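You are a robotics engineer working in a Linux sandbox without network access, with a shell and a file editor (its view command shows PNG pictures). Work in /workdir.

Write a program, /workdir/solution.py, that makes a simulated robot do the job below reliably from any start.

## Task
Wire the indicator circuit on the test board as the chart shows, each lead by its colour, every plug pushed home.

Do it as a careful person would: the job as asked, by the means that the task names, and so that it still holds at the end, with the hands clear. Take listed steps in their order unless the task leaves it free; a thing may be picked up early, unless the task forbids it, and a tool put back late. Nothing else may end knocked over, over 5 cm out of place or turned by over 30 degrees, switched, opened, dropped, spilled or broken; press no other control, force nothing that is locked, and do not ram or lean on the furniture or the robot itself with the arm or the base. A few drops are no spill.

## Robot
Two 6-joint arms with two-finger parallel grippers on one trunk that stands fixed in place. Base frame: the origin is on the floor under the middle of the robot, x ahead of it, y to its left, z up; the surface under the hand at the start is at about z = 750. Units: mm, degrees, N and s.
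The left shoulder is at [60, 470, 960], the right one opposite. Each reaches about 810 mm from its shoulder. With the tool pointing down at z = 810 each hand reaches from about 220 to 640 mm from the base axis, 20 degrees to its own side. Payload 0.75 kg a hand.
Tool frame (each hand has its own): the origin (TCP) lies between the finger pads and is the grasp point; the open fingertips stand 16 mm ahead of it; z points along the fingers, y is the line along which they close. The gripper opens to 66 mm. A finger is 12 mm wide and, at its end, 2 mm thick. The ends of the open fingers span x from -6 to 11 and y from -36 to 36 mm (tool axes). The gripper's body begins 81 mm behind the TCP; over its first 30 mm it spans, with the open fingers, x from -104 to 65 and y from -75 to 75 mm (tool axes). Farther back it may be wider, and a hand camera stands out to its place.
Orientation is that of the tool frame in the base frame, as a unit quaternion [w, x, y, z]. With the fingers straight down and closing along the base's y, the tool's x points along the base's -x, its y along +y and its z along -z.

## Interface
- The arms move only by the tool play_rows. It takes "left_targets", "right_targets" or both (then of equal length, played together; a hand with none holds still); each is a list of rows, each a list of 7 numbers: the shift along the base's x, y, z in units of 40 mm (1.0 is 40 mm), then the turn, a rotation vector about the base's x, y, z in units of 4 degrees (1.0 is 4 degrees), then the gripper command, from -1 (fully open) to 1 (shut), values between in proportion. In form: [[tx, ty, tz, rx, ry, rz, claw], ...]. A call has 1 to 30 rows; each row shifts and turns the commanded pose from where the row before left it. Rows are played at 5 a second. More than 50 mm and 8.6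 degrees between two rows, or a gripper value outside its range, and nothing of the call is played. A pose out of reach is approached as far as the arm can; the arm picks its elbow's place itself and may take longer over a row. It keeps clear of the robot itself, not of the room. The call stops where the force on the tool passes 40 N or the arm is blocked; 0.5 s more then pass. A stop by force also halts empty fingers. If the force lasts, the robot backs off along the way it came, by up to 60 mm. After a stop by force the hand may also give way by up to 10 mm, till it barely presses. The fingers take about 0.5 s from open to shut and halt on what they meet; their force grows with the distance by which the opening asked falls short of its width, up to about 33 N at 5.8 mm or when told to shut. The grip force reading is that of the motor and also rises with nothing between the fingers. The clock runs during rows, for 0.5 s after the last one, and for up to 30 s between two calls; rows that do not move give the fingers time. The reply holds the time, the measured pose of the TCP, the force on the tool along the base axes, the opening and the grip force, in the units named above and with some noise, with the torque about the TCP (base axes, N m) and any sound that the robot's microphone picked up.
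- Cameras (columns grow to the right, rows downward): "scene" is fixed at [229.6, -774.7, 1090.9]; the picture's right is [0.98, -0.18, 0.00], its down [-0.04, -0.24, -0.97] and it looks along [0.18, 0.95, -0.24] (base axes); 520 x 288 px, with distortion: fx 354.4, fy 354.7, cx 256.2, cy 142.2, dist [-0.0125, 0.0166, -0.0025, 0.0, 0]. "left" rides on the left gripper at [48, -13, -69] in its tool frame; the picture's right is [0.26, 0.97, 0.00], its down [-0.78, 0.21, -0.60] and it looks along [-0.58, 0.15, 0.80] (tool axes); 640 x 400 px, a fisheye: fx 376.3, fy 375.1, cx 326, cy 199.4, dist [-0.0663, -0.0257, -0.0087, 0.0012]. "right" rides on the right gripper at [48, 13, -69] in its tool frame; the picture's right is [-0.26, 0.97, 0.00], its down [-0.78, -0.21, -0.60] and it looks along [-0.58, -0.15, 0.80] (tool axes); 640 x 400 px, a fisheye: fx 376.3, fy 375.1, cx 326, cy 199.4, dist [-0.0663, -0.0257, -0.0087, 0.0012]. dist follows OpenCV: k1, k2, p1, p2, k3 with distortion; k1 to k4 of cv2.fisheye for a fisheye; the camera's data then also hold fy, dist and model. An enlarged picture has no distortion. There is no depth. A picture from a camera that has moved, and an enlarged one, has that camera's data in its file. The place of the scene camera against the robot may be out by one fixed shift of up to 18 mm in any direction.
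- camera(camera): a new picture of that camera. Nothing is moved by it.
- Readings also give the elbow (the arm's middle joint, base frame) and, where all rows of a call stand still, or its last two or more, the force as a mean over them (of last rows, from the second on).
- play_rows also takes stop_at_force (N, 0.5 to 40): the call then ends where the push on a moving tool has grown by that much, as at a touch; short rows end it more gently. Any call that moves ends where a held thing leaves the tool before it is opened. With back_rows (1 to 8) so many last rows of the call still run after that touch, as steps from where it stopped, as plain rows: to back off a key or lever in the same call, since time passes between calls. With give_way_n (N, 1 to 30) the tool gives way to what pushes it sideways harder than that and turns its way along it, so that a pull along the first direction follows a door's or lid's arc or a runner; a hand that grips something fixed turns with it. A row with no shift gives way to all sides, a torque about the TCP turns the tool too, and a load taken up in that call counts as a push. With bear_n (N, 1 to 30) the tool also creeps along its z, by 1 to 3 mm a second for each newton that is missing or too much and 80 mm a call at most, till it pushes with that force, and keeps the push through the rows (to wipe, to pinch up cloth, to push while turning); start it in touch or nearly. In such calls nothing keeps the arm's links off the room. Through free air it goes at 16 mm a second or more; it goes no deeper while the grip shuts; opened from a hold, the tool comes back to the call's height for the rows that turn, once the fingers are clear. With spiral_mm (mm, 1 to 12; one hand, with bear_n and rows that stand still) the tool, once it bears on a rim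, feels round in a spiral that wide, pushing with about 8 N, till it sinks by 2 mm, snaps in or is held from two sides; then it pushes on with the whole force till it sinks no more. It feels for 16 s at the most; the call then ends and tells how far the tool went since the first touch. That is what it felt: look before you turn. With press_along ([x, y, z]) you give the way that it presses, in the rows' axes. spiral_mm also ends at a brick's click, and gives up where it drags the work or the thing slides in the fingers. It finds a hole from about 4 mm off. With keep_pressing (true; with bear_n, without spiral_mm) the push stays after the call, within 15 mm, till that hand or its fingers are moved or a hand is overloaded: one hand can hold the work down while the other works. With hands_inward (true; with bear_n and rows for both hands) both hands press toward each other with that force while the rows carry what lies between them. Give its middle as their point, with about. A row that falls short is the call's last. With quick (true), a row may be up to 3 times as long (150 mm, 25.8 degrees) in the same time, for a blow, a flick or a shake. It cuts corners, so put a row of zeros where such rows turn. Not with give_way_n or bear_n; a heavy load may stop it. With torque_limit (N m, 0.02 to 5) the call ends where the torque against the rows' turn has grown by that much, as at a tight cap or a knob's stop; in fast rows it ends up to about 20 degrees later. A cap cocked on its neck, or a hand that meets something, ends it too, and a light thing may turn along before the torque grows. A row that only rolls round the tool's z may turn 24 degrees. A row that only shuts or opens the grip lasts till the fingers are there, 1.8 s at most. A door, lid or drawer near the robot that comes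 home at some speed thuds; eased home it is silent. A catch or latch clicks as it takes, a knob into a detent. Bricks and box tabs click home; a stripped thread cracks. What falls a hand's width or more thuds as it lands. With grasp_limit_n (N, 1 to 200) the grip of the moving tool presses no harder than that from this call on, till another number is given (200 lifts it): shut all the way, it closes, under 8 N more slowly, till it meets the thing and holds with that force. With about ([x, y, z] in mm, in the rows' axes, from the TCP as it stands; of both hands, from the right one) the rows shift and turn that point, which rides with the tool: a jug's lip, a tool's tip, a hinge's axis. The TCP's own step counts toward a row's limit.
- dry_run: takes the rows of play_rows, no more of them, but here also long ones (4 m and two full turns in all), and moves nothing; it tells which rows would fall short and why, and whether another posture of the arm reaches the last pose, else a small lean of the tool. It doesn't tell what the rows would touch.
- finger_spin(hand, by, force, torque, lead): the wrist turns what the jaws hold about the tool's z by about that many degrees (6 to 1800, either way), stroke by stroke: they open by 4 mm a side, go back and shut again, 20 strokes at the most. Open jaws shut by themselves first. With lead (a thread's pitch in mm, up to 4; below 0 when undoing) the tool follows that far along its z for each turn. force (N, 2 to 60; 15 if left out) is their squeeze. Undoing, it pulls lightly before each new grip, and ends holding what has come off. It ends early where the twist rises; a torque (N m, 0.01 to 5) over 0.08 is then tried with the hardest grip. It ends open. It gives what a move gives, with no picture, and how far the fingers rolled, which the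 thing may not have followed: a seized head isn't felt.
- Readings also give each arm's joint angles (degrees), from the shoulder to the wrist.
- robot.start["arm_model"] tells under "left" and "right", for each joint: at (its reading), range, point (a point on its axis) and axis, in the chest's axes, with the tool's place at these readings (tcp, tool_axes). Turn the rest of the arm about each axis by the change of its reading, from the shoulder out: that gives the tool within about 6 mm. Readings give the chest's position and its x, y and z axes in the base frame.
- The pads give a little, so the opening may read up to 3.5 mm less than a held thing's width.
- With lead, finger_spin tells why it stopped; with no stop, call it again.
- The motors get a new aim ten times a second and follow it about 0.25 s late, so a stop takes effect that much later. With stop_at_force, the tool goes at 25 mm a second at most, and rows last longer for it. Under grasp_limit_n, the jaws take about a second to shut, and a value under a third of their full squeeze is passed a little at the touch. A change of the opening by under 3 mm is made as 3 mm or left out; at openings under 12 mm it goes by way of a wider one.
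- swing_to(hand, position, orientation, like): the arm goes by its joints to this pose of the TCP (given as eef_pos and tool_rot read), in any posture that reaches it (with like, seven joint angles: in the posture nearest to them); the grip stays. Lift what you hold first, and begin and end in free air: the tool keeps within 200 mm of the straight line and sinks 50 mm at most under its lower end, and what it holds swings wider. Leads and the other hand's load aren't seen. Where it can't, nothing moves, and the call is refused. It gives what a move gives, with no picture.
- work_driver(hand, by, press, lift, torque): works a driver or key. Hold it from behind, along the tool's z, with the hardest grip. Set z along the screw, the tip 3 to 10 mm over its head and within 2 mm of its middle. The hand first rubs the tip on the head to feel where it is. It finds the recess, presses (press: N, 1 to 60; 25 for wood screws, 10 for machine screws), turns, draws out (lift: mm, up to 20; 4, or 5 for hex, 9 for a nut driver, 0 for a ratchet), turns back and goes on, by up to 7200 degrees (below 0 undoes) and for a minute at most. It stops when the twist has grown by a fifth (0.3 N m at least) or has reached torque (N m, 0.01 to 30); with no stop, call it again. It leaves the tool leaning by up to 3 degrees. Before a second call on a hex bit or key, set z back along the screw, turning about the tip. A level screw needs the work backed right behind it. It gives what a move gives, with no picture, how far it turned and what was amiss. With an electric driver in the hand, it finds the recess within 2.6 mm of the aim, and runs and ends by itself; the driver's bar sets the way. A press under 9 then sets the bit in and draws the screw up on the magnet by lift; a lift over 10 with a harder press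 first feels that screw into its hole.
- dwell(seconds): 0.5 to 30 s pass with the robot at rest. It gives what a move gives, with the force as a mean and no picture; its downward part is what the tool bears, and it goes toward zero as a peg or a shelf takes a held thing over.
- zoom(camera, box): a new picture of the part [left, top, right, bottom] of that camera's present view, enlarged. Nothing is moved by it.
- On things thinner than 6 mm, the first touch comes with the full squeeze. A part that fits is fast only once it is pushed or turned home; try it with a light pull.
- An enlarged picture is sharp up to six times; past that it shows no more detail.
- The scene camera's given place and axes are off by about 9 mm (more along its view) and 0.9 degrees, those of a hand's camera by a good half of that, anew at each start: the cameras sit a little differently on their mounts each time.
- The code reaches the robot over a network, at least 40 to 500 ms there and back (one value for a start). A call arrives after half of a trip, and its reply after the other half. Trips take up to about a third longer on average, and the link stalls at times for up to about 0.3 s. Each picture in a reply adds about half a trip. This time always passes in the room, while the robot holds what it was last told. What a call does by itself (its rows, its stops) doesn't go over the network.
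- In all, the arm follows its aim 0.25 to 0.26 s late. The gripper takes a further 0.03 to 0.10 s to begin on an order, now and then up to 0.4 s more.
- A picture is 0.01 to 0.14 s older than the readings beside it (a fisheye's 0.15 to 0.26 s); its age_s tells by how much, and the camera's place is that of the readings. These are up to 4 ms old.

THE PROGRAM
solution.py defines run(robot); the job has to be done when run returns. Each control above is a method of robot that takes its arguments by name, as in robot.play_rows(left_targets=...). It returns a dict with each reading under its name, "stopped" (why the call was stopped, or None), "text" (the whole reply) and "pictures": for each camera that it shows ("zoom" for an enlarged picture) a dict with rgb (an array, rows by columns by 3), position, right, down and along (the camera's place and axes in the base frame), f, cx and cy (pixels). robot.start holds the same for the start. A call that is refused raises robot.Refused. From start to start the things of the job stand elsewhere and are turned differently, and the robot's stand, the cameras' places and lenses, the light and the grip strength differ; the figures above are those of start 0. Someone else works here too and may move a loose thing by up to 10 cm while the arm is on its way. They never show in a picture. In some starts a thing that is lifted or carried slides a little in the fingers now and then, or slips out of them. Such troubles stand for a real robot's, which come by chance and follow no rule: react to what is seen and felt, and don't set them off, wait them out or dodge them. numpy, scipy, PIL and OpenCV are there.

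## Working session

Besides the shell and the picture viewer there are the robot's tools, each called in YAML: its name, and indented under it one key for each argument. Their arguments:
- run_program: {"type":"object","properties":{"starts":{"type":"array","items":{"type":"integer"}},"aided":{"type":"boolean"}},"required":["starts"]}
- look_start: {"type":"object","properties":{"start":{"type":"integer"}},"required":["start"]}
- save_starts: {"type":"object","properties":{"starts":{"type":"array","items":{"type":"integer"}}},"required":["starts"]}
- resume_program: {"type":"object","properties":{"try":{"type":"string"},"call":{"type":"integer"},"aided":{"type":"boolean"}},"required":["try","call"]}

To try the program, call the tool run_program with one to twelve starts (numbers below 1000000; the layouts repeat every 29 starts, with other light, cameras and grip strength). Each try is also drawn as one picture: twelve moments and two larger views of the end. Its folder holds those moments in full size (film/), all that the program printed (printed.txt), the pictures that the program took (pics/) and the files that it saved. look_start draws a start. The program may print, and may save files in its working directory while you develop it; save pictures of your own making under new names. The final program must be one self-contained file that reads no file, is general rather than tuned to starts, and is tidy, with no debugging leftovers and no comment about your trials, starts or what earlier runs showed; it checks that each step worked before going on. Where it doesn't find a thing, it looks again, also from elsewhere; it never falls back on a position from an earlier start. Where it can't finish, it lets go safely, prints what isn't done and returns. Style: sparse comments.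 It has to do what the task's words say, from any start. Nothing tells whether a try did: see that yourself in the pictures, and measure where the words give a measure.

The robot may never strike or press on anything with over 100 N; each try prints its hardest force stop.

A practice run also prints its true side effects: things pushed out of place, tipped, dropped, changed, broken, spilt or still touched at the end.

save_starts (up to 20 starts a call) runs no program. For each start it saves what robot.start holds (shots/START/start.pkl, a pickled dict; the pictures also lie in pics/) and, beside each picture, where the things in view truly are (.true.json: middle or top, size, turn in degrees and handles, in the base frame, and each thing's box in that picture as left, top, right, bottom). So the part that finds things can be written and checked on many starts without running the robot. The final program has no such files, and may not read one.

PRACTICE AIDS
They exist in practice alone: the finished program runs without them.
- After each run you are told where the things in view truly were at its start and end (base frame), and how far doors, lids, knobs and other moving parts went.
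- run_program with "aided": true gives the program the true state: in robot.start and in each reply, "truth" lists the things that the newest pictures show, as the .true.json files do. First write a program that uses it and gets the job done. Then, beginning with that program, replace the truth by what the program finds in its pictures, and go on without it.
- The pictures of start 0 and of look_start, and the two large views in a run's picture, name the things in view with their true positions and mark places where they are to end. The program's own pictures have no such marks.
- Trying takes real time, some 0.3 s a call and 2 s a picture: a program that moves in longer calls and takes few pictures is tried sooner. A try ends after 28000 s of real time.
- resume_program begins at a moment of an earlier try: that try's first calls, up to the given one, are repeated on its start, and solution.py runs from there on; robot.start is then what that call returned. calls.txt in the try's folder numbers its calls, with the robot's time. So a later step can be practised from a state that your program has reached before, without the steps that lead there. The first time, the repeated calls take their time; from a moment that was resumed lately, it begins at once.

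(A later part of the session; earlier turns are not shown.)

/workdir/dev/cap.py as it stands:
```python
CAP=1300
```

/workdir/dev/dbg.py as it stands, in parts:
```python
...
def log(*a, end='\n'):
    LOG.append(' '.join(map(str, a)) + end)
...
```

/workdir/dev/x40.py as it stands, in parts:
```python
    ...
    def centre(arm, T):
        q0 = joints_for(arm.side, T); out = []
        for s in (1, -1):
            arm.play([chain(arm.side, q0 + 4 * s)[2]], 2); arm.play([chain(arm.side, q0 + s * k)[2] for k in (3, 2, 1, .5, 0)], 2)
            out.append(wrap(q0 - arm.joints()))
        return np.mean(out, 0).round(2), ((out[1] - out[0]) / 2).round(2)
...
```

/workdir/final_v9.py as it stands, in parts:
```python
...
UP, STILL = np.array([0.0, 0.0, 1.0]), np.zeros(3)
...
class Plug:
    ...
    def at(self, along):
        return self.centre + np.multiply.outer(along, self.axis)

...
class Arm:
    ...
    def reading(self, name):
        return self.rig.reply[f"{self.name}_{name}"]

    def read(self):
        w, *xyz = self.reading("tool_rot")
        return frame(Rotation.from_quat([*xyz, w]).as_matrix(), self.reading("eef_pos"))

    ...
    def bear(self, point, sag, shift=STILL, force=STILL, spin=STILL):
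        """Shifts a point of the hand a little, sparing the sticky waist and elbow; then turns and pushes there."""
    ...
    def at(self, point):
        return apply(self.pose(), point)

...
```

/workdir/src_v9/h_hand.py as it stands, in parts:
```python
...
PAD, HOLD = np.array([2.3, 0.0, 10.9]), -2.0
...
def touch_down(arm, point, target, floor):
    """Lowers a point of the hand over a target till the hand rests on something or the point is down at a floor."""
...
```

resume_program:
  try: "048_start215"
  call: 343

```text
start 215: the program ran to its end; ended at 610 s after 3 calls; force stops 1, the hardest at 40 N; side effects: tb yellow lead a is still touched; picture: runs/050_start215/film.png
truly, at the start (base frame, mm): red lead middle [400.0, 21.0, 753.0]; red plug middle [383.0, 200.0, 756.0], turned 10.0 degrees; red plug middle [388.0, -158.0, 756.0], turned -6.0 degrees; yellow lead middle [275.0, -63.0, 753.0]; yellow plug middle [266.0, 116.0, 756.0], turned 5.0 degrees; yellow plug middle [254.0, -241.0, 756.0], turned -10.0 degrees; blue lead middle [457.0, -29.0, 753.0]; blue plug middle [438.0, 150.0, 756.0], turned 8.0 degrees; blue plug middle [446.0, -208.0, 756.0], turned -7.0 degrees; green lead middle [319.0, -77.0, 753.0]; green plug middle [315.0, 102.0, 756.0], turned 5.0 degrees; green plug middle [293.0, -255.0, 756.0], turned -10.0 degrees
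truly, at the end (base frame, mm): red lead middle [527.0, 58.0, 884.0]; red plug middle [523.0, 162.0, 804.0], turned 49.0 degrees; red plug middle [523.0, -62.0, 804.0], turned 16.0 degrees; yellow lead middle [277.0, -62.0, 753.0]; yellow plug middle [263.0, 117.0, 756.0], turned -173.0 degrees; blue lead middle [529.0, -87.0, 869.0]; blue plug middle [523.0, 50.0, 804.0], turned -15.0 degrees; blue plug middle [523.0, -222.0, 804.0], turned -52.0 degrees; green lead middle [522.0, 78.0, 894.0]; green plug middle [523.0, 114.0, 804.0], turned 8.0 degrees; green plug middle [523.0, 2.0, 804.0], turned 14.0 degrees
t: 608.9
left_eef_pos: [262.9, 343.9, 1049.7]
left_tool_rot: [0.025, 0.049, 0.997, 0.051]
left_ft_force: [0.9, -0.9, 1.0]
left_mean force: [1.02, -1.62, 0.02]
left_ft_torque: [0.05, 0.06, 0.05]
left_gripper_width: 25.7
left_gripper_force: 0.1
left_joint angles: [37.3, -22.3, 0.0, 114.6, -6.5, 88.7, 31.7]
left_elbow: [13.0, 506.1, 1260.0]
right_eef_pos: [262.4, 109.5, 761.6]
right_tool_rot: [-0.233, 0.621, 0.712, 0.232]
right_ft_force: [-1.4, -3.5, 0.7]
right_mean force: [-4.81, -11.75, 11.82]
right_ft_torque: [0.1, -0.13, 0.02]
right_gripper_width: 10.9
right_gripper_force: 33.5
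right_joint angles: [65.1, 50.2, 0.0, 78.6, 48.4, 23.8, 106.9]
right_elbow: [173.2, -226.0, 1106.2]
right joints allow a turn about the tool's z of: [50.0, -260.0]
chest position: [0.0, 0.1, 960.1]
chest axes: [[1.0, 0.0, 0.0], [0.0, 1.0, 0.0], [0.0, 0.0, 1.0]]
stops so far: 1, the hardest at 40 N
stopped in row 1 (right hand): the force on the tool passed its limit at 40 N (the readings are from after the stop); the commanded pose is now the measured one
```

View /workdir/runs/050_start215/probe.png

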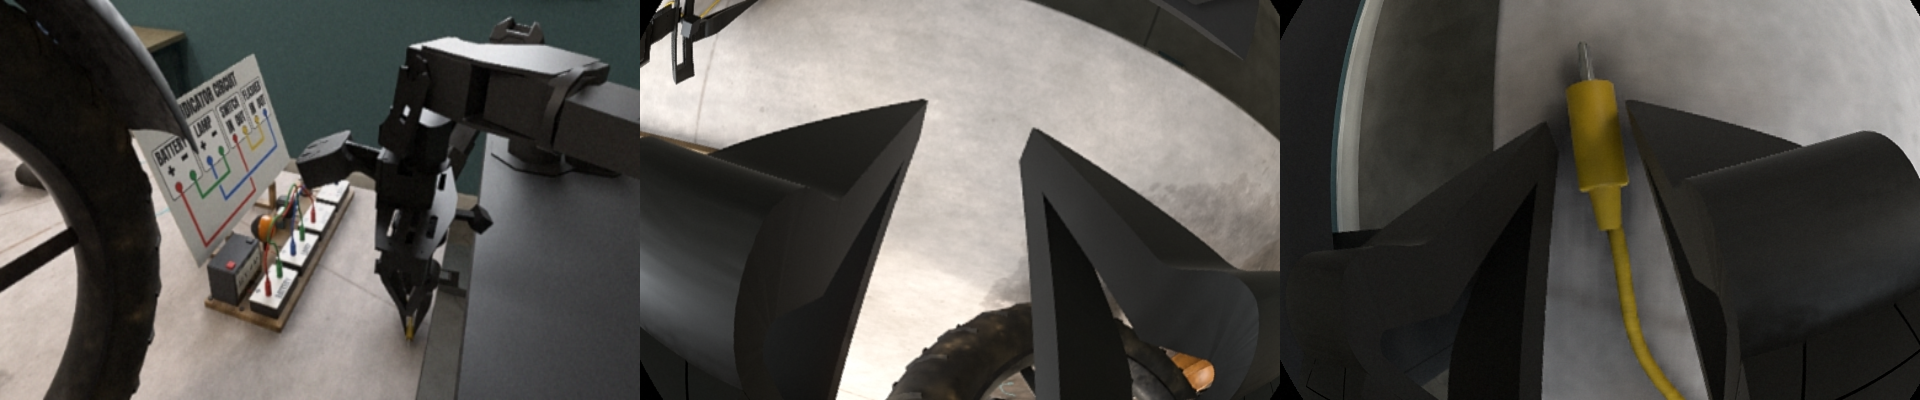

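resume_program:
  try: "049_start240"
  call: 420

```text
start 240: the program ran to its end; ended at 903 s after 3 calls; force stops 1, the hardest at 40 N; side effects: tb red lead a is still touched; picture: runs/051_start240/film.png
truly, at the start (base frame, mm): red lead middle [457.0, 19.0, 755.0]; red plug middle [472.0, 199.0, 756.0], turned 179.0 degrees; red plug middle [473.0, -159.0, 756.0], turned -176.0 degrees; yellow lead middle [317.0, 96.0, 753.0]; yellow plug middle [334.0, 275.0, 756.0], turned -3.0 degrees; yellow plug middle [271.0, -77.0, 756.0], turned -18.0 degrees; blue lead middle [421.0, -21.0, 753.0]; blue plug middle [387.0, 156.0, 756.0], turned 178.0 degrees; blue plug middle [440.0, -199.0, 756.0], turned -169.0 degrees; green lead middle [407.0, -48.0, 753.0]; green plug middle [457.0, 125.0, 756.0], turned -11.0 degrees; green plug middle [329.0, -210.0, 756.0], turned -27.0 degrees
truly, at the end (base frame, mm): red lead middle [319.0, 149.0, 754.0]; red plug middle [363.0, 321.0, 756.0], turned -10.0 degrees; red plug middle [356.0, -16.0, 756.0], turned 37.0 degrees; yellow lead middle [319.0, 97.0, 753.0]; yellow plug middle [271.0, -77.0, 756.0], turned -24.0 degrees; blue lead middle [526.0, -86.0, 869.0]; blue plug middle [523.0, 50.0, 804.0], turned -6.0 degrees; blue plug middle [523.0, -222.0, 804.0], turned -49.0 degrees; green lead middle [516.0, 43.0, 897.0]; green plug middle [523.0, 114.0, 804.0], turned -6.0 degrees; green plug middle [523.0, 2.0, 804.0], turned -68.0 degrees
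truly, parts that move: rear wheel turns from 0 (shut) to 360 (open) degrees: 0 at the start, 0 to 0 on the way, 0 at the end
t: 901.8
left_eef_pos: [351.8, 302.4, 757.9]
left_tool_rot: [-0.19, 0.722, 0.624, 0.232]
left_ft_force: [0.2, -2.4, 3.0]
left_mean force: [-4.43, 0.24, 18.5]
left_ft_torque: [0.05, 0.0, 0.0]
left_gripper_width: 10.9
left_gripper_force: 30.0
left_joint angles: [45.9, 35.4, 0.0, 110.4, -32.1, 60.7, -29.9]
left_elbow: [215.0, 309.9, 1170.2]
right_eef_pos: [259.9, -330.6, 1053.0]
right_tool_rot: [0.016, -0.023, 0.999, 0.02]
right_ft_force: [1.1, 2.7, 1.2]
right_mean force: [0.71, 1.56, 0.36]
right_ft_torque: [-0.04, 0.11, 0.01]
right_gripper_width: 65.9
right_gripper_force: 0.0
right_joint angles: [34.1, -23.7, 0.0, 114.9, 1.0, 86.0, 31.4]
right_elbow: [5.2, -507.1, 1259.0]
left joints allow a turn about the tool's z of: [140.0, -200.0]
chest position: [-0.0, -0.2, 960.1]
chest axes: [[1.0, 0.0, 0.0001], [0.0, 1.0, 0.0001], [-0.0001, -0.0001, 1.0]]
stops so far: 1, the hardest at 40 N
stopped in row 1 (left hand): the force on the tool passed its limit at 40 N (the readings are from after the stop); the commanded pose is now the measured one
```

resume_program:
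  try: "049_start240"
  call: 571

```text
start 240: the program ran to its end; ended at 1210 s after 3 calls; force stops 2, the hardest at 40 N; side effects: tb red lead b is still touched; tb blue lead is still touched; picture: runs/052_start240/film.png
truly, at the start (base frame, mm): red lead middle [457.0, 19.0, 755.0]; red plug middle [472.0, 199.0, 756.0], turned 179.0 degrees; red plug middle [473.0, -159.0, 756.0], turned -176.0 degrees; yellow lead middle [317.0, 96.0, 753.0]; yellow plug middle [334.0, 275.0, 756.0], turned -3.0 degrees; yellow plug middle [271.0, -77.0, 756.0], turned -18.0 degrees; blue lead middle [421.0, -21.0, 753.0]; blue plug middle [387.0, 156.0, 756.0], turned 178.0 degrees; blue plug middle [440.0, -199.0, 756.0], turned -169.0 degrees; green lead middle [407.0, -48.0, 753.0]; green plug middle [457.0, 125.0, 756.0], turned -11.0 degrees; green plug middle [329.0, -210.0, 756.0], turned -27.0 degrees
truly, at the end (base frame, mm): red lead middle [493.0, 29.0, 806.0]; red plug middle [413.0, -89.0, 756.0], turned 91.0 degrees; yellow lead middle [318.0, 96.0, 753.0]; yellow plug middle [334.0, 275.0, 756.0], turned 1.0 degrees; yellow plug middle [271.0, -78.0, 756.0], turned -27.0 degrees; blue lead middle [528.0, -85.0, 858.0]; blue plug middle [523.0, 50.0, 804.0], turned -6.0 degrees; blue plug middle [523.0, -222.0, 804.0], turned -49.0 degrees; green lead middle [516.0, 43.0, 897.0]; green plug middle [523.0, 2.0, 804.0], turned -68.0 degrees
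t: 1208.9
left_eef_pos: [265.4, 321.7, 1054.8]
left_tool_rot: [0.028, -0.009, 0.999, -0.027]
left_ft_force: [3.7, -3.1, 2.7]
left_mean force: [1.02, -1.37, -0.02]
left_ft_torque: [0.06, 0.09, 0.02]
left_gripper_width: 26.1
left_gripper_force: 0.0
left_joint angles: [35.4, -22.9, 0.0, 113.9, 0.6, 84.5, 36.3]
left_elbow: [10.0, 505.9, 1260.2]
right_eef_pos: [419.0, -85.7, 767.2]
right_tool_rot: [-0.074, -0.039, 0.996, 0.016]
right_ft_force: [2.6, 3.9, 1.5]
right_mean force: [-1.38, -1.16, 14.28]
right_ft_torque: [-0.07, -0.03, 0.04]
right_gripper_width: 10.9
right_gripper_force: 30.0
right_joint angles: [44.3, 52.2, 0.0, 63.9, 7.6, 69.2, 36.7]
right_elbow: [256.2, -279.1, 1097.0]
right joints allow a turn about the tool's z of: [130.0, -210.0]
chest position: [0.1, -0.1, 960.1]
chest axes: [[1.0, 0.0, 0.0001], [0.0, 1.0, 0.0], [-0.0001, 0.0, 1.0]]
stops so far: 2, the hardest at 40 N
stopped in row 1 (right hand): the force on the tool passed its limit at 40 N (the readings are from after the stop); the commanded pose is now the measured one
```

```bash
cd /workdir && cp final_v9.py solution.py && grep -n '#D' src/h_hand.py | head -30; python3 - <<'EOF'
import re,glob,numpy as np
F=[];D=[]
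for f in glob.glob('runs/04[67]_start*/log.txt'):
    L=open(f).read().split('\n')
    for i,l in enumerate(L):
        if l.startswith('touch') and L[i+1].startswith('down'):
            a=re.findall(r'\[([^\]]*)\]',l); h=np.array(a[0].split(),float); fo=np.array(a[1].split(','),float)
            F.append([*fo,np.linalg.norm(fo),len(h),h[-4]-h[-1] if len(h)>3 else 9])
F=np.array(F);print(len(F));print(np.percentile(F,[5,25,50,75,95,100],axis=0).round(1))
EOF
```

```text
65:                log('seen', DBG['n'], seen.centre, seen.axis, round(seen.quality, 2), tp(colour, seen.centre))  #D
74:        log('close', DBG['n'], seen.centre, seen.axis, round(seen.quality, 2))  #D
89:    log('touch', np.round(np.array(heights) - floor, 1), arm.reading('ft_force'))  #D
99:    log('   free', seat(free).round(1), round(free.quality, 2), 'kept', seat(kept).round(1), round(kept.quality, 2))  #D
111:        log('load?', DBG['n'], arm.width(), seat(load).round(1), round(load.quality, 2))  #D
130:    log('held', DBG['n'], arm.width(), seat(arm.load).round(1), round(arm.load.quality, 2), arm.rig.robot.n)  #D
137:    log('down', arm.at(PAD) - plug.at(HOLD))  #D
163:                log('grasp', grasp)  #D
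189:    log('== rake', plug.centre.round(), arm.name, rig.robot.n)  #D
199:        log('   raking', (rig.from_board(arm.at(FINGERTIPS)) + [0, -y, 43]).round(1), arm.reading('ft_force'))  #D
229:        log('   lean', round(lean), (arm.at(PAD) - pivot).round(1))  #D
272:    report(arm, colour, arm.load)  #D
286:    log('   read gap', round(gap_of(arm), 1))  #D
288:    report(arm, colour, load)  #D
317:    trace = [arm.at(tip) - spot]  #D
321:        trace.append(arm.at(tip) - spot)  #D
326:    log('   dab', *[t.round(1) for t in trace], (arm.at(tip) - spot).round(1))  #D
341:            log('   farther', round(farther, 1))  #D
359:        log('   press', tilt, round(-force[2]), 'gap', round(gap, 1), (arm.at(arm.load.at(TIP)) - arm.rig.socket(index))[:2].round(1), turn_of(arm.pose()[:3, :3] @ upright.T).round(1), arm.reading('ft_force'), sound(arm.rig))  #D
402:    DBG['i'] = index  #D
411:        log('!! again', arm.rig.robot.n)  #D
420:    DBG['i'] = index  #D
217
[[-10.  -10.8   3.9   6.9   4.   -0. ]
 [ -6.7  -5.4   8.   10.3   6.    0.1]
 [ -4.   -0.6  10.   13.1   6.    0.3]
 [ -1.5   3.7  12.9  15.4   7.    0.8]
 [  1.8   8.4  16.4  19.5   8.2   1.2]
 [  5.   12.3  20.1  31.4  11.    6. ]]
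```

```bash
cd /workdir && cat > solution.py <<'EOF'
import numpy as np
def run(robot):
    r = robot.start
    hand = min(("left", "right"), key=lambda h: r[h + "_eef_pos"][2])
    def show(tag, r):
        print(tag, r[hand + "_eef_pos"], r[hand + "_ft_force"], r.get(hand + "_mean force"), r[hand + "_gripper_width"], r[hand + "_gripper_force"], (r.get("stopped") or "")[:30])
    def play(grip, n, dz=0.0, **k):
        return robot.play_rows(**{hand + "_targets": [[0, 0, dz / 40, 0, 0, 0, grip]] + [[0] * 6 + [grip]] * (n - 1)}, **k)
    show("start", r)
    opened = 1 - r[hand + "_gripper_width"] / 33
    show("slow", play(1, 2, grasp_limit_n=7))
    show("full", play(1, 4, grasp_limit_n=200))
    show("open", play(opened, 3))
    show("direct", play(1, 4, grasp_limit_n=200))
EOF
```

```text
(no output)
```

resume_program:
  try: "048_start215"
  call: 342

```text
start 215: the program ran to its end; ended at 615 s after 4 calls; force stops 0; side effects: tb yellow lead a is still touched; picture: runs/053_start215/film.png
truly, at the start (base frame, mm): red lead middle [400.0, 21.0, 753.0]; red plug middle [383.0, 200.0, 756.0], turned 10.0 degrees; red plug middle [388.0, -158.0, 756.0], turned -6.0 degrees; yellow lead middle [275.0, -63.0, 753.0]; yellow plug middle [266.0, 116.0, 756.0], turned 5.0 degrees; yellow plug middle [254.0, -241.0, 756.0], turned -10.0 degrees; blue lead middle [457.0, -29.0, 753.0]; blue plug middle [438.0, 150.0, 756.0], turned 8.0 degrees; blue plug middle [446.0, -208.0, 756.0], turned -7.0 degrees; green lead middle [319.0, -77.0, 753.0]; green plug middle [315.0, 102.0, 756.0], turned 5.0 degrees; green plug middle [293.0, -255.0, 756.0], turned -10.0 degrees
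truly, at the end (base frame, mm): red lead middle [527.0, 58.0, 884.0]; red plug middle [523.0, 162.0, 804.0], turned 49.0 degrees; red plug middle [523.0, -62.0, 804.0], turned 16.0 degrees; yellow lead middle [277.0, -62.0, 753.0]; yellow plug middle [266.0, 118.0, 757.0], turned -149.0 degrees; yellow plug middle [254.0, -241.0, 756.0], turned -22.0 degrees; blue lead middle [529.0, -87.0, 869.0]; blue plug middle [523.0, 50.0, 804.0], turned -15.0 degrees; blue plug middle [523.0, -222.0, 804.0], turned -52.0 degrees; green lead middle [522.0, 78.0, 894.0]; green plug middle [523.0, 114.0, 804.0], turned 8.0 degrees; green plug middle [523.0, 2.0, 804.0], turned 14.0 degrees
start [265.6, 108.3, 761.7] [-4.4, -12.2, 12.0] [-4.78, -12.29, 12.04] 27.7 2.0 
slow [264.5, 110.6, 761.4] [-2.9, -7.3, 8.7] [-2.48, -6.77, 9.37] 11.7 4.9 
full [264.0, 110.8, 761.5] [-2.6, -6.4, 6.4] [-4.23, -8.34, 7.48] 10.5 33.3 
open [268.2, 110.6, 761.7] [-0.7, -3.2, 7.7] [-0.62, -3.06, 7.13] 27.7 0.1 
direct [264.5, 111.0, 761.8] [-4.0, -7.0, 7.2] [-3.22, -6.72, 7.35] 10.9 33.1
```

resume_program:
  try: "049_start240"
  call: 419

```text
start 240: the program ran to its end; ended at 912 s after 4 calls; force stops 0; side effects: tb red lead a is still touched; picture: runs/054_start240/film.png
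truly, at the start (base frame, mm): red lead middle [457.0, 19.0, 755.0]; red plug middle [472.0, 199.0, 756.0], turned 179.0 degrees; red plug middle [473.0, -159.0, 756.0], turned -176.0 degrees; yellow lead middle [317.0, 96.0, 753.0]; yellow plug middle [334.0, 275.0, 756.0], turned -3.0 degrees; yellow plug middle [271.0, -77.0, 756.0], turned -18.0 degrees; blue lead middle [421.0, -21.0, 753.0]; blue plug middle [387.0, 156.0, 756.0], turned 178.0 degrees; blue plug middle [440.0, -199.0, 756.0], turned -169.0 degrees; green lead middle [407.0, -48.0, 753.0]; green plug middle [457.0, 125.0, 756.0], turned -11.0 degrees; green plug middle [329.0, -210.0, 756.0], turned -27.0 degrees
truly, at the end (base frame, mm): red lead middle [319.0, 149.0, 754.0]; red plug middle [362.0, 321.0, 756.0], turned -8.0 degrees; red plug middle [356.0, -16.0, 756.0], turned 37.0 degrees; yellow lead middle [319.0, 97.0, 753.0]; yellow plug middle [334.0, 275.0, 756.0], turned -3.0 degrees; yellow plug middle [271.0, -77.0, 756.0], turned -26.0 degrees; blue lead middle [526.0, -86.0, 869.0]; blue plug middle [523.0, 50.0, 804.0], turned -6.0 degrees; blue plug middle [523.0, -222.0, 804.0], turned -49.0 degrees; green lead middle [516.0, 43.0, 897.0]; green plug middle [523.0, 114.0, 804.0], turned -6.0 degrees; green plug middle [523.0, 2.0, 804.0], turned -68.0 degrees
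truly, parts that move: rear wheel turns from 0 (shut) to 360 (open) degrees: 0 at the start, 0 to 0 on the way, 0 at the end
start [352.8, 302.7, 757.7] [-3.1, -0.3, 18.0] [-3.96, 0.73, 17.64] 23.0 1.0 
slow [352.6, 302.8, 757.7] [-5.1, 0.2, 18.3] [-4.53, 0.61, 18.42] 22.2 7.1 
full [351.9, 302.4, 757.7] [-5.5, 0.5, 19.4] [-5.7, 0.7, 18.94] 10.9 29.5 
open [354.9, 301.5, 758.1] [-5.3, 4.3, 16.9] [-5.39, 3.26, 17.66] 23.8 3.0 
direct [351.1, 301.9, 757.9] [-8.8, 2.7, 18.3] [-8.16, 3.28, 18.89] 10.9 29.9
```

resume_program:
  try: "049_start240"
  call: 570

```text
start 240: the program ran to its end; ended at 1219 s after 4 calls; force stops 1, the hardest at 40 N; side effects: tb red lead b is still touched; tb blue lead is still touched; picture: runs/055_start240/film.png
truly, at the start (base frame, mm): red lead middle [457.0, 19.0, 755.0]; red plug middle [472.0, 199.0, 756.0], turned 179.0 degrees; red plug middle [473.0, -159.0, 756.0], turned -176.0 degrees; yellow lead middle [317.0, 96.0, 753.0]; yellow plug middle [334.0, 275.0, 756.0], turned -3.0 degrees; yellow plug middle [271.0, -77.0, 756.0], turned -18.0 degrees; blue lead middle [421.0, -21.0, 753.0]; blue plug middle [387.0, 156.0, 756.0], turned 178.0 degrees; blue plug middle [440.0, -199.0, 756.0], turned -169.0 degrees; green lead middle [407.0, -48.0, 753.0]; green plug middle [457.0, 125.0, 756.0], turned -11.0 degrees; green plug middle [329.0, -210.0, 756.0], turned -27.0 degrees
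truly, at the end (base frame, mm): red lead middle [493.0, 30.0, 806.0]; red plug middle [523.0, 162.0, 804.0], turned -164.0 degrees; red plug middle [414.0, -88.0, 756.0], turned 92.0 degrees; yellow lead middle [318.0, 96.0, 753.0]; yellow plug middle [334.0, 275.0, 756.0], turned 1.0 degrees; yellow plug middle [271.0, -78.0, 756.0], turned -27.0 degrees; blue lead middle [528.0, -85.0, 858.0]; blue plug middle [523.0, 50.0, 804.0], turned -6.0 degrees; blue plug middle [523.0, -222.0, 804.0], turned -49.0 degrees; green lead middle [516.0, 43.0, 897.0]
start [417.8, -85.9, 766.9] [-1.8, -0.2, 14.4] [-3.94, -3.59, 14.43] 21.8 0.0 
slow [417.9, -85.8, 766.9] [-3.4, -2.5, 13.8] [-2.58, -2.28, 13.89] 20.3 4.0 
full [419.1, -85.3, 766.9] [-10.3, -9.2, 11.7] [-7.97, -7.9, 12.02] 10.9 29.6 
open [419.6, -82.3, 767.2] [-0.4, -0.2, 9.8] [-3.1, -2.26, 9.99] 22.2 1.2 
direct [420.7, -84.0, 766.8] [-4.3, -4.2, 10.8] [0.22, 0.28, 10.92] 10.9 29.7
```

```bash
cd /workdir && sed -n 80,145p src/h_hand.py; sed -n 218,240p src/h_hand.py
```

```text
def touch_down(arm, point, target, floor):
    """Lowers a point of the hand over a target till the hand rests on something or the point is down at a floor."""
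    heights = [arm.at(point)[2]]
    while len(heights) < 14 and heights[-1] > floor and not (len(heights) > 3 and heights[-4] - heights[-1] < 1.3):
        aside = np.clip((target - arm.at(point)) * [1, 1, 0], -1.5, 1.5)
        arm.bear(point, arm.sag(), aside - 2 * UP)
        heights.append(arm.at(point)[2])
    log('touch', np.round(np.array(heights) - floor, 1), arm.reading('ft_force'))  #D


def holding(arm):
    return arm.grip > 0.9 and 9.0 < arm.width() < 12.8


def refit(arm, colour, view, bare=True):
    """The held plug in a new picture; its known seat is given up only for a clearly better fit."""
    kept, free = (fit_held(view, arm.mount, colour, arm.load, anchored, bare) for anchored in (True, False))
    log('   free', seat(free).round(1), round(free.quality, 2), 'kept', seat(kept).round(1), round(kept.quality, 2))  #D
    return kept if kept.quality > free.quality - (0.15 if bare else 0.25) else free


def see_load(arm, colour, view=None, known=False):
    """Measures how the plug sits in the fingers."""
    for _ in range(2):
        view = view or arm.look(CLOSE_UP)
        load = refit(arm, colour, view) if known else fit_held(view, arm.mount, colour, arm.load)
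        if holding(arm) and load.quality > 0.45:
            arm.load = load
            return
        log('load?', DBG['n'], arm.width(), seat(load).round(1), round(load.quality, 2))  #D
        view, arm.load = None, load if load.quality > 0.3 else arm.load
    raise Unfinished(f"a {colour} plug is not properly in the fingers")


def seat(load):
    """Where the pads are along a held barrel, how deep it lies between them, and the fingers' lean toward the pin."""
    off = load.centre - PAD
    return np.array([-off @ load.axis, off @ np.cross([0, 1, 0], load.axis), 90 - angle_between(load.axis, UP)])


def well_held(load):
    _, depth, lean = seat(load)
    return depth > -4.5 and 29 < lean < 48


def lift(arm, colour, sag):
    arm.slide(shifted(arm.pose(), 35 * UP), sag)
    see_load(arm, colour)
    log('held', DBG['n'], arm.width(), seat(arm.load).round(1), round(arm.load.quality, 2), arm.rig.robot.n)  #D


def pinch(arm, colour, plug, grasp):
    """From just over a lying plug: down to the table, shut, up a little, and a look at the grip."""
    sag = arm.sag()
    touch_down(arm, PAD, plug.at(HOLD), plug.centre[2] - 4)
    log('down', arm.at(PAD) - plug.at(HOLD))  #D
    arm.shut()
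    arm.load = gripped(grasp)
    lift(arm, colour, sag)


def take(arm, colour, plug, steep):
    """Grips a loose plug by its barrel and lifts it a little; steep fingers need less room."""
    use(arm.rig, arm)


def regrip(arm, colour, place, grasp, release):
    """Sets the held plug down and leans the fingers round it, in a grip so light that the table keeps it level.
    A moment's release lets it drop quite flat, but its lead may pull it away then."""
    sag = set_down(arm, place, grasp)
    pivot, last = arm.at(PAD) - UP, BEST.lean if release or seat(arm.load)[2] > 44 else OVERSHOT.lean
    arm.shut(2.5)
    for lean in np.linspace(grasp.lean, last, int(abs(last - grasp.lean) / 20) + 2)[1:]:
        R = attitude(heading(place.axis), lean, 180)
        arm.slide(frame(R, pivot - R @ PAD), sag)
        log('   lean', round(lean), (arm.at(PAD) - pivot).round(1))  #D
    if release:
        arm.open_to(16)
    touch_down(arm, PAD, arm.at(PAD), place.centre[2] - 4)
    arm.shut()
    arm.load = gripped(BEST)
    lift(arm, colour, sag)


# ---------------------------------------------------------------- plugging in

# Where to feel for a socket, along and across the camera's line of sight; along it the pin's place is less sure.
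```

```bash
cd /workdir && python3 - <<'EOF'
p='src/h_hand.py'; t=open(p).read()
old='''    """From just over a lying plug: down to the table, shut, up a little, and a look at the grip."""
    sag = arm.sag()
    touch_down(arm, PAD, plug.at(HOLD), plug.centre[2] - 4)
    log('down', arm.at(PAD) - plug.at(HOLD))  #D
'''
new='''    """From just over a lying plug: down to the table, ease off it, shut, up a little, and a look at the grip."""
    sag, floor = arm.sag(), plug.centre[2] - 4
    touch_down(arm, PAD, plug.at(HOLD), floor)
    log('down', arm.at(PAD) - plug.at(HOLD))  #D
    if arm.at(PAD)[2] > floor:
        arm.bear(PAD, sag, force=-4 * UP)
        log('eased', arm.at(PAD) - plug.at(HOLD), arm.reading('ft_force'))  #D
'''
assert old in t; open(p,'w').write(t.replace(old,new))
EOF
python3 dev/build.py dev/cap.py
```

```text
(no output)
```

run_program:
  starts: [252,254,255,258,260,269,273,295]
  aided: false

```text
start 252: the program ran to its end; ended at 1030 s after 511 calls; force stops 0; side effects: none; picture: runs/056_start252/film.png
truly, at the start (base frame, mm): red lead middle [427.0, 56.0, 754.0]; red plug middle [416.0, 234.0, 756.0], turned 2.0 degrees; red plug middle [403.0, -120.0, 756.0], turned -6.0 degrees; yellow lead middle [296.0, -77.0, 753.0]; yellow plug middle [269.0, 101.0, 756.0], turned 11.0 degrees; yellow plug middle [293.0, -256.0, 756.0], turned -4.0 degrees; blue lead middle [428.0, 12.0, 753.0]; blue plug middle [361.0, 177.0, 756.0], turned 20.0 degrees; blue plug middle [460.0, -164.0, 756.0], turned 10.0 degrees; green lead middle [343.0, -38.0, 753.0]; green plug middle [307.0, 138.0, 756.0], turned 16.0 degrees; green plug middle [350.0, -218.0, 756.0], turned 0.0 degrees
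truly, at the end (base frame, mm): red lead middle [523.0, 58.0, 885.0]; red plug middle [523.0, 162.0, 804.0], turned 36.0 degrees; red plug middle [523.0, -62.0, 804.0], turned 19.0 degrees; yellow lead middle [534.0, -168.0, 891.0]; yellow plug middle [523.0, -110.0, 804.0], turned 2.0 degrees; yellow plug middle [523.0, -174.0, 804.0], turned -18.0 degrees; blue lead middle [520.0, -88.0, 868.0]; blue plug middle [523.0, -222.0, 804.0], turned -155.0 degrees; blue plug middle [523.0, 50.0, 804.0], turned -16.0 degrees; green lead middle [520.0, 75.0, 892.0]; green plug middle [523.0, 114.0, 804.0], turned 59.0 degrees; green plug middle [523.0, 2.0, 804.0], turned 14.0 degrees
truly, parts that move: rear wheel turns from 0 (shut) to 360 (open) degrees: 0 at the start, 0 to 0 on the way, 0 at the end
seated 8 troubles 0 relays 0 lifts 1 rakes 0 regrips 0 calls 511

start 254: the program ran to its end; ended at 1277 s after 756 calls; force stops 0; side effects: none; picture: runs/056_start254/film.png
truly, at the start (base frame, mm): red lead middle [452.0, -29.0, 754.0]; red plug middle [512.0, 137.0, 756.0], turned -15.0 degrees; red plug middle [403.0, -204.0, 756.0], turned -27.0 degrees; yellow lead middle [337.0, -91.0, 753.0]; yellow plug middle [364.0, 87.0, 756.0], turned -6.0 degrees; yellow plug middle [281.0, -261.0, 756.0], turned -22.0 degrees; blue lead middle [460.0, -43.0, 753.0]; blue plug middle [470.0, 137.0, 756.0], turned 1.0 degrees; blue plug middle [467.0, -221.0, 756.0], turned -7.0 degrees; green lead middle [390.0, -19.0, 753.0]; green plug middle [407.0, 160.0, 756.0], turned -1.0 degrees; green plug middle [345.0, -193.0, 756.0], turned -17.0 degrees
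truly, at the end (base frame, mm): red lead middle [532.0, -49.0, 878.0]; red plug middle [523.0, 62.0, 804.0], turned 117.0 degrees; red plug middle [523.0, -162.0, 804.0], turned 19.0 degrees; yellow lead middle [522.0, -266.0, 893.0]; yellow plug middle [523.0, -210.0, 804.0], turned 1.0 degrees; yellow plug middle [523.0, -274.0, 804.0], turned -29.0 degrees; blue lead middle [532.0, -186.0, 865.0]; blue plug middle [523.0, -50.0, 804.0], turned -16.0 degrees; blue plug middle [523.0, -322.0, 804.0], turned 157.0 degrees; green lead middle [505.0, -57.0, 893.0]; green plug middle [523.0, 14.0, 804.0], turned -13.0 degrees; green plug middle [523.0, -98.0, 804.0], turned -40.0 degrees; rear wheel middle [646.0, 529.0, 1072.0], turned to 0.0 degrees (shut 0.0, open 360.0)
truly, parts that move: rear wheel turns from 0 (shut) to 360 (open) degrees: 0 at the start, 0 to 0 on the way, 0 at the end
seated 8 troubles 1 relays 1 lifts 1 rakes 1 regrips 7 calls 756

start 255: the program ran to its end; ended at 923 s after 562 calls; force stops 0; side effects: none; picture: runs/056_start255/film.png
truly, at the start (base frame, mm): red lead middle [418.0, 53.0, 753.0]; red plug middle [407.0, 233.0, 756.0], turned 8.0 degrees; red plug middle [399.0, -125.0, 756.0], turned -9.0 degrees; yellow lead middle [291.0, 92.0, 753.0]; yellow plug middle [263.0, 270.0, 756.0], turned 11.0 degrees; yellow plug middle [290.0, -87.0, 756.0], turned -4.0 degrees; blue lead middle [450.0, -62.0, 753.0]; blue plug middle [472.0, 117.0, 756.0], turned 1.0 degrees; blue plug middle [430.0, -238.0, 756.0], turned -22.0 degrees; green lead middle [338.0, -30.0, 753.0]; green plug middle [346.0, 149.0, 756.0], turned 2.0 degrees; green plug middle [301.0, -206.0, 756.0], turned -14.0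 degrees
truly, at the end (base frame, mm): red lead middle [529.0, 56.0, 883.0]; red plug middle [523.0, 162.0, 804.0], turned 73.0 degrees; red plug middle [523.0, -62.0, 804.0], turned -24.0 degrees; yellow lead middle [510.0, -115.0, 890.0]; yellow plug middle [523.0, -110.0, 804.0], turned 53.0 degrees; yellow plug middle [523.0, -174.0, 804.0], turned 16.0 degrees; blue lead middle [531.0, -88.0, 862.0]; blue plug middle [523.0, 50.0, 804.0], turned -1.0 degrees; blue plug middle [523.0, -222.0, 804.0], turned -77.0 degrees; green lead middle [522.0, 73.0, 896.0]; green plug middle [523.0, 114.0, 804.0], turned 19.0 degrees; green plug middle [523.0, 2.0, 804.0], turned 16.0 degrees
truly, parts that move: rear wheel turns from 0 (shut) to 360 (open) degrees: 0 at the start, 0 to 0 on the way, 0 at the end
seated 8 troubles 0 relays 0 lifts 0 rakes 2 regrips 1 calls 562

start 258: the program ran to its end; ended at 1390 s after 795 calls; force stops 0; side effects: none; picture: runs/056_start258/film.png
truly, at the start (base frame, mm): red lead middle [381.0, -42.0, 753.0]; red plug middle [360.0, 137.0, 756.0], turned 22.0 degrees; red plug middle [375.0, -222.0, 756.0], turned 4.0 degrees; yellow lead middle [293.0, -31.0, 753.0]; yellow plug middle [268.0, 147.0, 756.0], turned 11.0 degrees; yellow plug middle [290.0, -210.0, 756.0], turned -5.0 degrees; blue lead middle [420.0, -122.0, 755.0]; blue plug middle [405.0, 65.0, 756.0], turned -4.0 degrees; blue plug middle [369.0, -292.0, 756.0], turned 177.0 degrees; green lead middle [421.0, -96.0, 753.0]; green plug middle [344.0, 68.0, 757.0], turned -124.0 degrees; green plug middle [466.0, -271.0, 756.0], turned -96.0 degrees
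truly, at the end (base frame, mm): red lead middle [512.0, 3.0, 882.0]; red plug middle [523.0, 112.0, 804.0], turned 21.0 degrees; red plug middle [523.0, -112.0, 804.0], turned 17.0 degrees; yellow lead middle [525.0, -216.0, 893.0]; yellow plug middle [523.0, -160.0, 804.0], turned 14.0 degrees; yellow plug middle [523.0, -224.0, 804.0], turned -16.0 degrees; blue lead middle [533.0, -142.0, 875.0]; blue plug middle [523.0, 0.0, 804.0], turned -1.0 degrees; blue plug middle [523.0, -272.0, 804.0], turned -23.0 degrees; green lead middle [524.0, 25.0, 895.0]; green plug middle [523.0, 64.0, 804.0], turned 32.0 degrees; green plug middle [523.0, -48.0, 804.0], turned 15.0 degrees
seated 8 troubles 4 relays 2 lifts 0 rakes 1 regrips 5 calls 795

start 260: the program ran to its end; ended at 1261 s after 650 calls; force stops 0; side effects: none; picture: runs/056_start260/film.png
truly, at the start (base frame, mm): red lead middle [411.0, 0.0, 753.0]; red plug middle [443.0, 176.0, 756.0], turned -2.0 degrees; red plug middle [390.0, -178.0, 756.0], turned -7.0 degrees; yellow lead middle [422.0, -101.0, 753.0]; yellow plug middle [457.0, 73.0, 756.0], turned -8.0 degrees; yellow plug middle [360.0, -269.0, 756.0], turned -18.0 degrees; blue lead middle [425.0, -98.0, 754.0]; blue plug middle [387.0, 79.0, 756.0], turned -179.0 degrees; blue plug middle [435.0, -278.0, 756.0], turned -174.0 degrees; green lead middle [334.0, -50.0, 753.0]; green plug middle [318.0, 128.0, 756.0], turned 9.0 degrees; green plug middle [320.0, -230.0, 756.0], turned -7.0 degrees
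truly, at the end (base frame, mm): red lead middle [535.0, -5.0, 876.0]; red plug middle [523.0, 112.0, 804.0], turned -9.0 degrees; red plug middle [523.0, -112.0, 804.0], turned -71.0 degrees; yellow lead middle [537.0, -217.0, 879.0]; yellow plug middle [523.0, -160.0, 804.0], turned 6.0 degrees; yellow plug middle [523.0, -224.0, 804.0], turned 18.0 degrees; blue lead middle [532.0, -139.0, 870.0]; blue plug middle [523.0, 0.0, 804.0], turned 3.0 degrees; blue plug middle [523.0, -272.0, 804.0], turned -39.0 degrees; green lead middle [504.0, 8.0, 898.0]; green plug middle [523.0, 64.0, 804.0], turned 161.0 degrees; green plug middle [523.0, -48.0, 804.0], turned 5.0 degrees
truly, parts that move: rear wheel turns from 0 (shut) to 360 (open) degrees: 0 at the start, 0 to 0 on the way, 0 at the end
seated 8 troubles 1 relays 1 lifts 0 rakes 0 regrips 3 calls 650

start 269: the program ran to its end; ended at 1415 s after 748 calls; force stops 0; side effects: none; picture: runs/056_start269/film.png
truly, at the start (base frame, mm): red lead middle [457.0, 19.0, 755.0]; red plug middle [472.0, 199.0, 756.0], turned 179.0 degrees; red plug middle [473.0, -159.0, 756.0], turned -176.0 degrees; yellow lead middle [317.0, 96.0, 753.0]; yellow plug middle [334.0, 275.0, 756.0], turned -3.0 degrees; yellow plug middle [271.0, -77.0, 756.0], turned -18.0 degrees; blue lead middle [421.0, -21.0, 753.0]; blue plug middle [387.0, 156.0, 756.0], turned 178.0 degrees; blue plug middle [440.0, -199.0, 756.0], turned -169.0 degrees; green lead middle [407.0, -48.0, 753.0]; green plug middle [457.0, 125.0, 756.0], turned -11.0 degrees; green plug middle [329.0, -210.0, 756.0], turned -27.0 degrees
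truly, at the end (base frame, mm): red lead middle [508.0, 49.0, 835.0]; red plug middle [523.0, -62.0, 804.0], turned 162.0 degrees; red plug middle [523.0, 162.0, 804.0], turned 163.0 degrees; yellow lead middle [517.0, -122.0, 895.0]; yellow plug middle [523.0, -110.0, 804.0], turned 89.0 degrees; yellow plug middle [523.0, -174.0, 804.0], turned 15.0 degrees; blue lead middle [533.0, -86.0, 869.0]; blue plug middle [523.0, 50.0, 804.0], turned -18.0 degrees; blue plug middle [523.0, -222.0, 804.0], turned -31.0 degrees; green lead middle [523.0, 42.0, 897.0]; green plug middle [523.0, 114.0, 804.0], turned -8.0 degrees; green plug middle [523.0, 2.0, 804.0], turned -72.0 degrees
truly, parts that move: rear wheel turns from 0 (shut) to 360 (open) degrees: 0 at the start, 0 to 0 on the way, 0 at the end
seated 8 troubles 1 relays 1 lifts 2 rakes 3 regrips 3 calls 748

start 273: the program ran to its end; ended at 927 s after 527 calls; force stops 0; side effects: none; picture: runs/056_start273/film.png
truly, at the start (base frame, mm): red lead middle [400.0, 21.0, 753.0]; red plug middle [383.0, 200.0, 756.0], turned 10.0 degrees; red plug middle [388.0, -158.0, 756.0], turned -6.0 degrees; yellow lead middle [275.0, -63.0, 753.0]; yellow plug middle [266.0, 117.0, 756.0], turned 5.0 degrees; yellow plug middle [254.0, -241.0, 756.0], turned -10.0 degrees; blue lead middle [457.0, -29.0, 753.0]; blue plug middle [438.0, 150.0, 756.0], turned 8.0 degrees; blue plug middle [446.0, -208.0, 756.0], turned -7.0 degrees; green lead middle [319.0, -77.0, 753.0]; green plug middle [315.0, 102.0, 756.0], turned 6.0 degrees; green plug middle [293.0, -255.0, 756.0], turned -10.0 degrees
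truly, at the end (base frame, mm): red lead middle [523.0, 57.0, 884.0]; red plug middle [523.0, 162.0, 804.0], turned 72.0 degrees; red plug middle [523.0, -62.0, 804.0], turned 9.0 degrees; yellow lead middle [498.0, -111.0, 879.0]; yellow plug middle [523.0, -110.0, 804.0], turned 111.0 degrees; yellow plug middle [523.0, -174.0, 804.0], turned 13.0 degrees; blue lead middle [528.0, -86.0, 869.0]; blue plug middle [523.0, 50.0, 804.0], turned -1.0 degrees; blue plug middle [523.0, -222.0, 804.0], turned -74.0 degrees; green lead middle [516.0, 74.0, 894.0]; green plug middle [523.0, 114.0, 804.0], turned 18.0 degrees; green plug middle [523.0, 2.0, 804.0], turned 5.0 degrees
seated 8 troubles 0 relays 0 lifts 1 rakes 0 regrips 0 calls 527

start 295: the program ran to its end; ended at 1305 s after 705 calls; force stops 0; side effects: none; picture: runs/056_start295/film.png
truly, at the start (base frame, mm): red lead middle [454.0, 7.0, 754.0]; red plug middle [453.0, 190.0, 756.0], turned 2.0 degrees; red plug middle [456.0, -168.0, 756.0], turned 0.0 degrees; yellow lead middle [344.0, -8.0, 753.0]; yellow plug middle [374.0, 168.0, 756.0], turned -6.0 degrees; yellow plug middle [287.0, -178.0, 756.0], turned -20.0 degrees; blue lead middle [433.0, -79.0, 753.0]; blue plug middle [469.0, 95.0, 756.0], turned -4.0 degrees; blue plug middle [402.0, -256.0, 756.0], turned -17.0 degrees; green lead middle [342.0, -18.0, 754.0]; green plug middle [299.0, 160.0, 756.0], turned -177.0 degrees; green plug middle [357.0, -197.0, 756.0], turned -177.0 degrees
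truly, at the end (base frame, mm): red lead middle [509.0, 44.0, 834.0]; red plug middle [523.0, -62.0, 804.0], turned -43.0 degrees; red plug middle [523.0, 162.0, 804.0], turned 123.0 degrees; yellow lead middle [523.0, -123.0, 896.0]; yellow plug middle [523.0, -110.0, 804.0], turned 91.0 degrees; yellow plug middle [523.0, -174.0, 804.0], turned 4.0 degrees; blue lead middle [515.0, -85.0, 849.0]; blue plug middle [523.0, 50.0, 804.0], turned 162.0 degrees; blue plug middle [523.0, -222.0, 804.0], turned 130.0 degrees; green lead middle [510.0, 81.0, 895.0]; green plug middle [523.0, 114.0, 804.0], turned 54.0 degrees; green plug middle [523.0, 2.0, 804.0], turned 15.0 degrees
truly, parts that move: rear wheel turns from 0 (shut) to 360 (open) degrees: 0 at the start, 0 to 0 on the way, 0 at the end
seated 8 troubles 1 relays 1 lifts 1 rakes 0 regrips 3 calls 705
```

```bash
cd /workdir && python3 - <<'EOF'
import re,glob,numpy as np
def nums(s): return np.array(re.split(r'[ ,]+',s.strip()),float)
for pat in ('runs/04[67]_start*/log.txt','runs/056_start*/log.txt'):
    F=[];E=[];H=[];bad=0
    for f in glob.glob(pat):
        L=open(f).read().split('\n')
        for i,l in enumerate(L):
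            if l.startswith('touch') and L[i+1].startswith('down'):
                F.append(nums(re.findall(r'\[([^\]]*)\]',l)[1])); j=i+2
                if L[j].startswith('eased'):
                    a=re.findall(r'\[([^\]]*)\]',L[j]); d=nums(re.findall(r'\[([^\]]*)\]',L[i+1])[0])
                    E.append([*(nums(a[0])-d),*nums(a[1]),np.linalg.norm(nums(a[1]))]); j+=1
                if L[j].startswith('held'): H.append(nums(re.findall(r'\[([^\]]*)\]',L[j])[0]))
                else: bad+=1
    print(pat,len(F),'not held at first look',bad)
    print('touch |F|',np.percentile(np.linalg.norm(F,axis=1),[5,50,95,100]).round(1))
    if E: print('eased',len(E),'\n',np.percentile(E,[0,5,50,95,100],axis=0).round(1))
    print('seat\n',np.percentile(H,[5,25,50,75,95],axis=0).round(1))
EOF
grep -H '^!!' runs/056_start*/log.txt | cut -c1-160
```

```text
runs/04[67]_start*/log.txt 217 not held at first look 3
touch |F| [ 6.9 13.1 19.5 31.4]
seat
 [[-3.7 -4.7 15.2]
 [-2.5 -3.3 34.4]
 [-1.9 -2.8 36.3]
 [-1.5 -2.2 37.4]
 [-0.7  0.3 39.7]]
runs/056_start*/log.txt 76 not held at first look 0
touch |F| [ 3.8 12.1 18.6 21.6]
eased 75 
 [[ -1.3  -2.1  -3.   -8.6 -11.    1.1   2. ]
 [ -0.6  -0.4  -1.6  -7.3  -8.1   3.2   5.7]
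 [ -0.1   0.    0.   -1.9  -0.9   8.5  10. ]
 [  0.7   0.4   0.2   6.    8.7  11.4  15.6]
 [  2.1   1.2   0.2  10.   11.8  12.5  18.8]]
seat
 [[-4.1 -4.7 19.2]
 [-2.9 -3.3 35.4]
 [-1.8 -2.8 36.6]
 [-1.5 -2.3 37.5]
 [-0.4  0.1 38.9]]
runs/056_start254/log.txt:!! green a green plug has slid in the fingers 536
runs/056_start258/log.txt:!! green a green plug has turned out of reach 158
runs/056_start258/log.txt:!! green a green plug is not properly in the fingers 252
runs/056_start258/log.txt:!! red a red plug has slid in the fingers 457
runs/056_start258/log.txt:!! again 738
runs/056_start260/log.txt:!! red a red plug has slid in the fingers 176
runs/056_start269/log.txt:!! red a red plug is held too near its end 515
runs/056_start295/log.txt:!! red a red plug has slid in the fingers 435
```

```bash
cd /workdir && for s in 254 258 260 295; do echo "=== $s"; grep -B14 '^!!.*slid in' runs/056_start$s/log.txt | grep -v '^close\|^seen' | cut -c1-150; done; grep -c 'slid in' runs/04[467]_start*/log.txt | grep -v ':0'
```

```text
=== 254
   lean 44 [ 0.7  1.3 -0.8]
touch [7.3 7.1 6.1 6.1] [-3.7, -5.0, 10.4]
held 118 11.1 [-5.  -6.1 40.2] 0.7 488
== regrip green [ 397. -219.  756.] -104 0.0 490
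touch [15.6 13.4 12.   9.8  7.4  5.9  4.3  4.3  4.1  4.1] [-2.1, -1.2, 8.4]
   lean 38 [1.  0.3 1.3]
touch [6.4 6.2 6.1 6.1] [-6.3, -5.2, 10.6]
held 120 11.1 [-6.5 -4.6 36.2] 0.98 510
== regrip green [ 378. -158.  756.] -89 0.4 512
touch [16.8 15.8 15.1 12.6  9.6  7.5  6.2  5.9  5.9  5.8] [-5.7, -7.6, 11.2]
   lean 38 [0.3 0.2 1.1]
touch [6.4 6.2 6.2 6.2] [2.5, 2.7, 10.8]
held 122 11.1 [-11.8  -6.1  34.8] 0.99 532
124 c536 tip [-68.5  -8.1  20.6] mid [-66.6  -7.8] load [ 9.  -0.3 20.6] 59.4 0.95 304/409 None
!! green a green plug has slid in the fingers 536
=== 258
grasp Grasp(cost=3.0, lean=20, skew=0)
touch [13.1 12.  10.6  8.8  6.5  6.5  6.5  6.4] [-6.1, 8.2, 11.5]
down [-0.12  0.44  2.44]
eased [-0.22  0.53  2.54] [-7.4, 7.8, 8.4]
held 110 11.2 [-1.3 -2.5 23.4] 0.95 432
== regrip red [406. 122. 756.] 51 0.0 434
touch [20.1 17.4 15.7 13.3 11.2  9.   8.2  8.1  8.1] [-2.9, 3.5, 9.6]
   lean 34 [ 1.  -2.9  1.1]
   lean 44 [ 1.2 -3.7  0.9]
touch [6.5 6.5 6.4 6.5] [-5.9, 8.4, 12.2]
held 112 11.1 [-1.6 -1.9 31. ] 0.85 453
114 c457 tip [-70.8   9.5  21.1] mid [-67.    8.8] load [ 3.1  0.4 12.9] 67.4 0.8 269/348 None
!! red a red plug has slid in the fingers 457
=== 260
grasp Grasp(cost=3.0, lean=20, skew=0)
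touch [13.6 12.9 12.9 12.6] [-2.8, -2.8, 2.1]
down [0.9  0.42 8.49]
eased [3.02 1.14 6.92] [3.6, 2.9, 1.1]
held 42 10.9 [-4.5 -5.  20.3] 0.78 149
== regrip red [381. -60. 756.] -42 0.0 151
touch [16.1 14.7 13.7 12.2 10.2  8.8  8.3  8.   7.6] [2.0, 4.0, 8.1]
   lean 32 [-0.9  3.7  0.9]
   lean 44 [-1.   3.5  1.1]
touch [8.7 6.9 5.4 5.3 5.5 5.4] [-1.3, 1.8, 9.7]
held 44 11.2 [-5.8 -2.3 33.3] 0.95 172
46 c176 tip [-72.6  -4.7  22.9] mid [-68.   -4.2] load [ 7.3  0.1 14.7] 67.6 0.76 544/587 None
!! red a red plug has slid in the fingers 176
=== 295
grasp Grasp(cost=3.5, lean=10, skew=0)
touch [10.   7.8  7.8  5.4  3.9  3.8  3.8  3.7] [-3.3, 4.6, 18.1]
down [-0.75  1.66 -0.14]
eased [-1.08  1.74 -0.02] [-6.9, 7.1, 9.0]
held 104 10.8 [ 0.1  0.1 10.5] 0.76 413
== regrip red [385. 156. 756.] 80 0.0 415
touch [14.8 13.4 12.4 11.5 11.1 11.2] [-3.8, 5.4, 9.1]
   lean 27 [ 3.  -1.5  2.4]
   lean 44 [ 3.5 -0.5  2.7]
touch [8.8 8.7 8.7 8.7] [-2.6, 1.6, 11.5]
held 106 10.8 [ 0.1 -1.1 29. ] 0.83 431
108 c435 tip [-64.3   8.4  21.7] mid [-62.2   7.8] load [ 2.2  0.7 11.8] 66.6 0.99 286/336 None
!! red a red plug has slid in the fingers 435
runs/047_start196/log.txt:1
```

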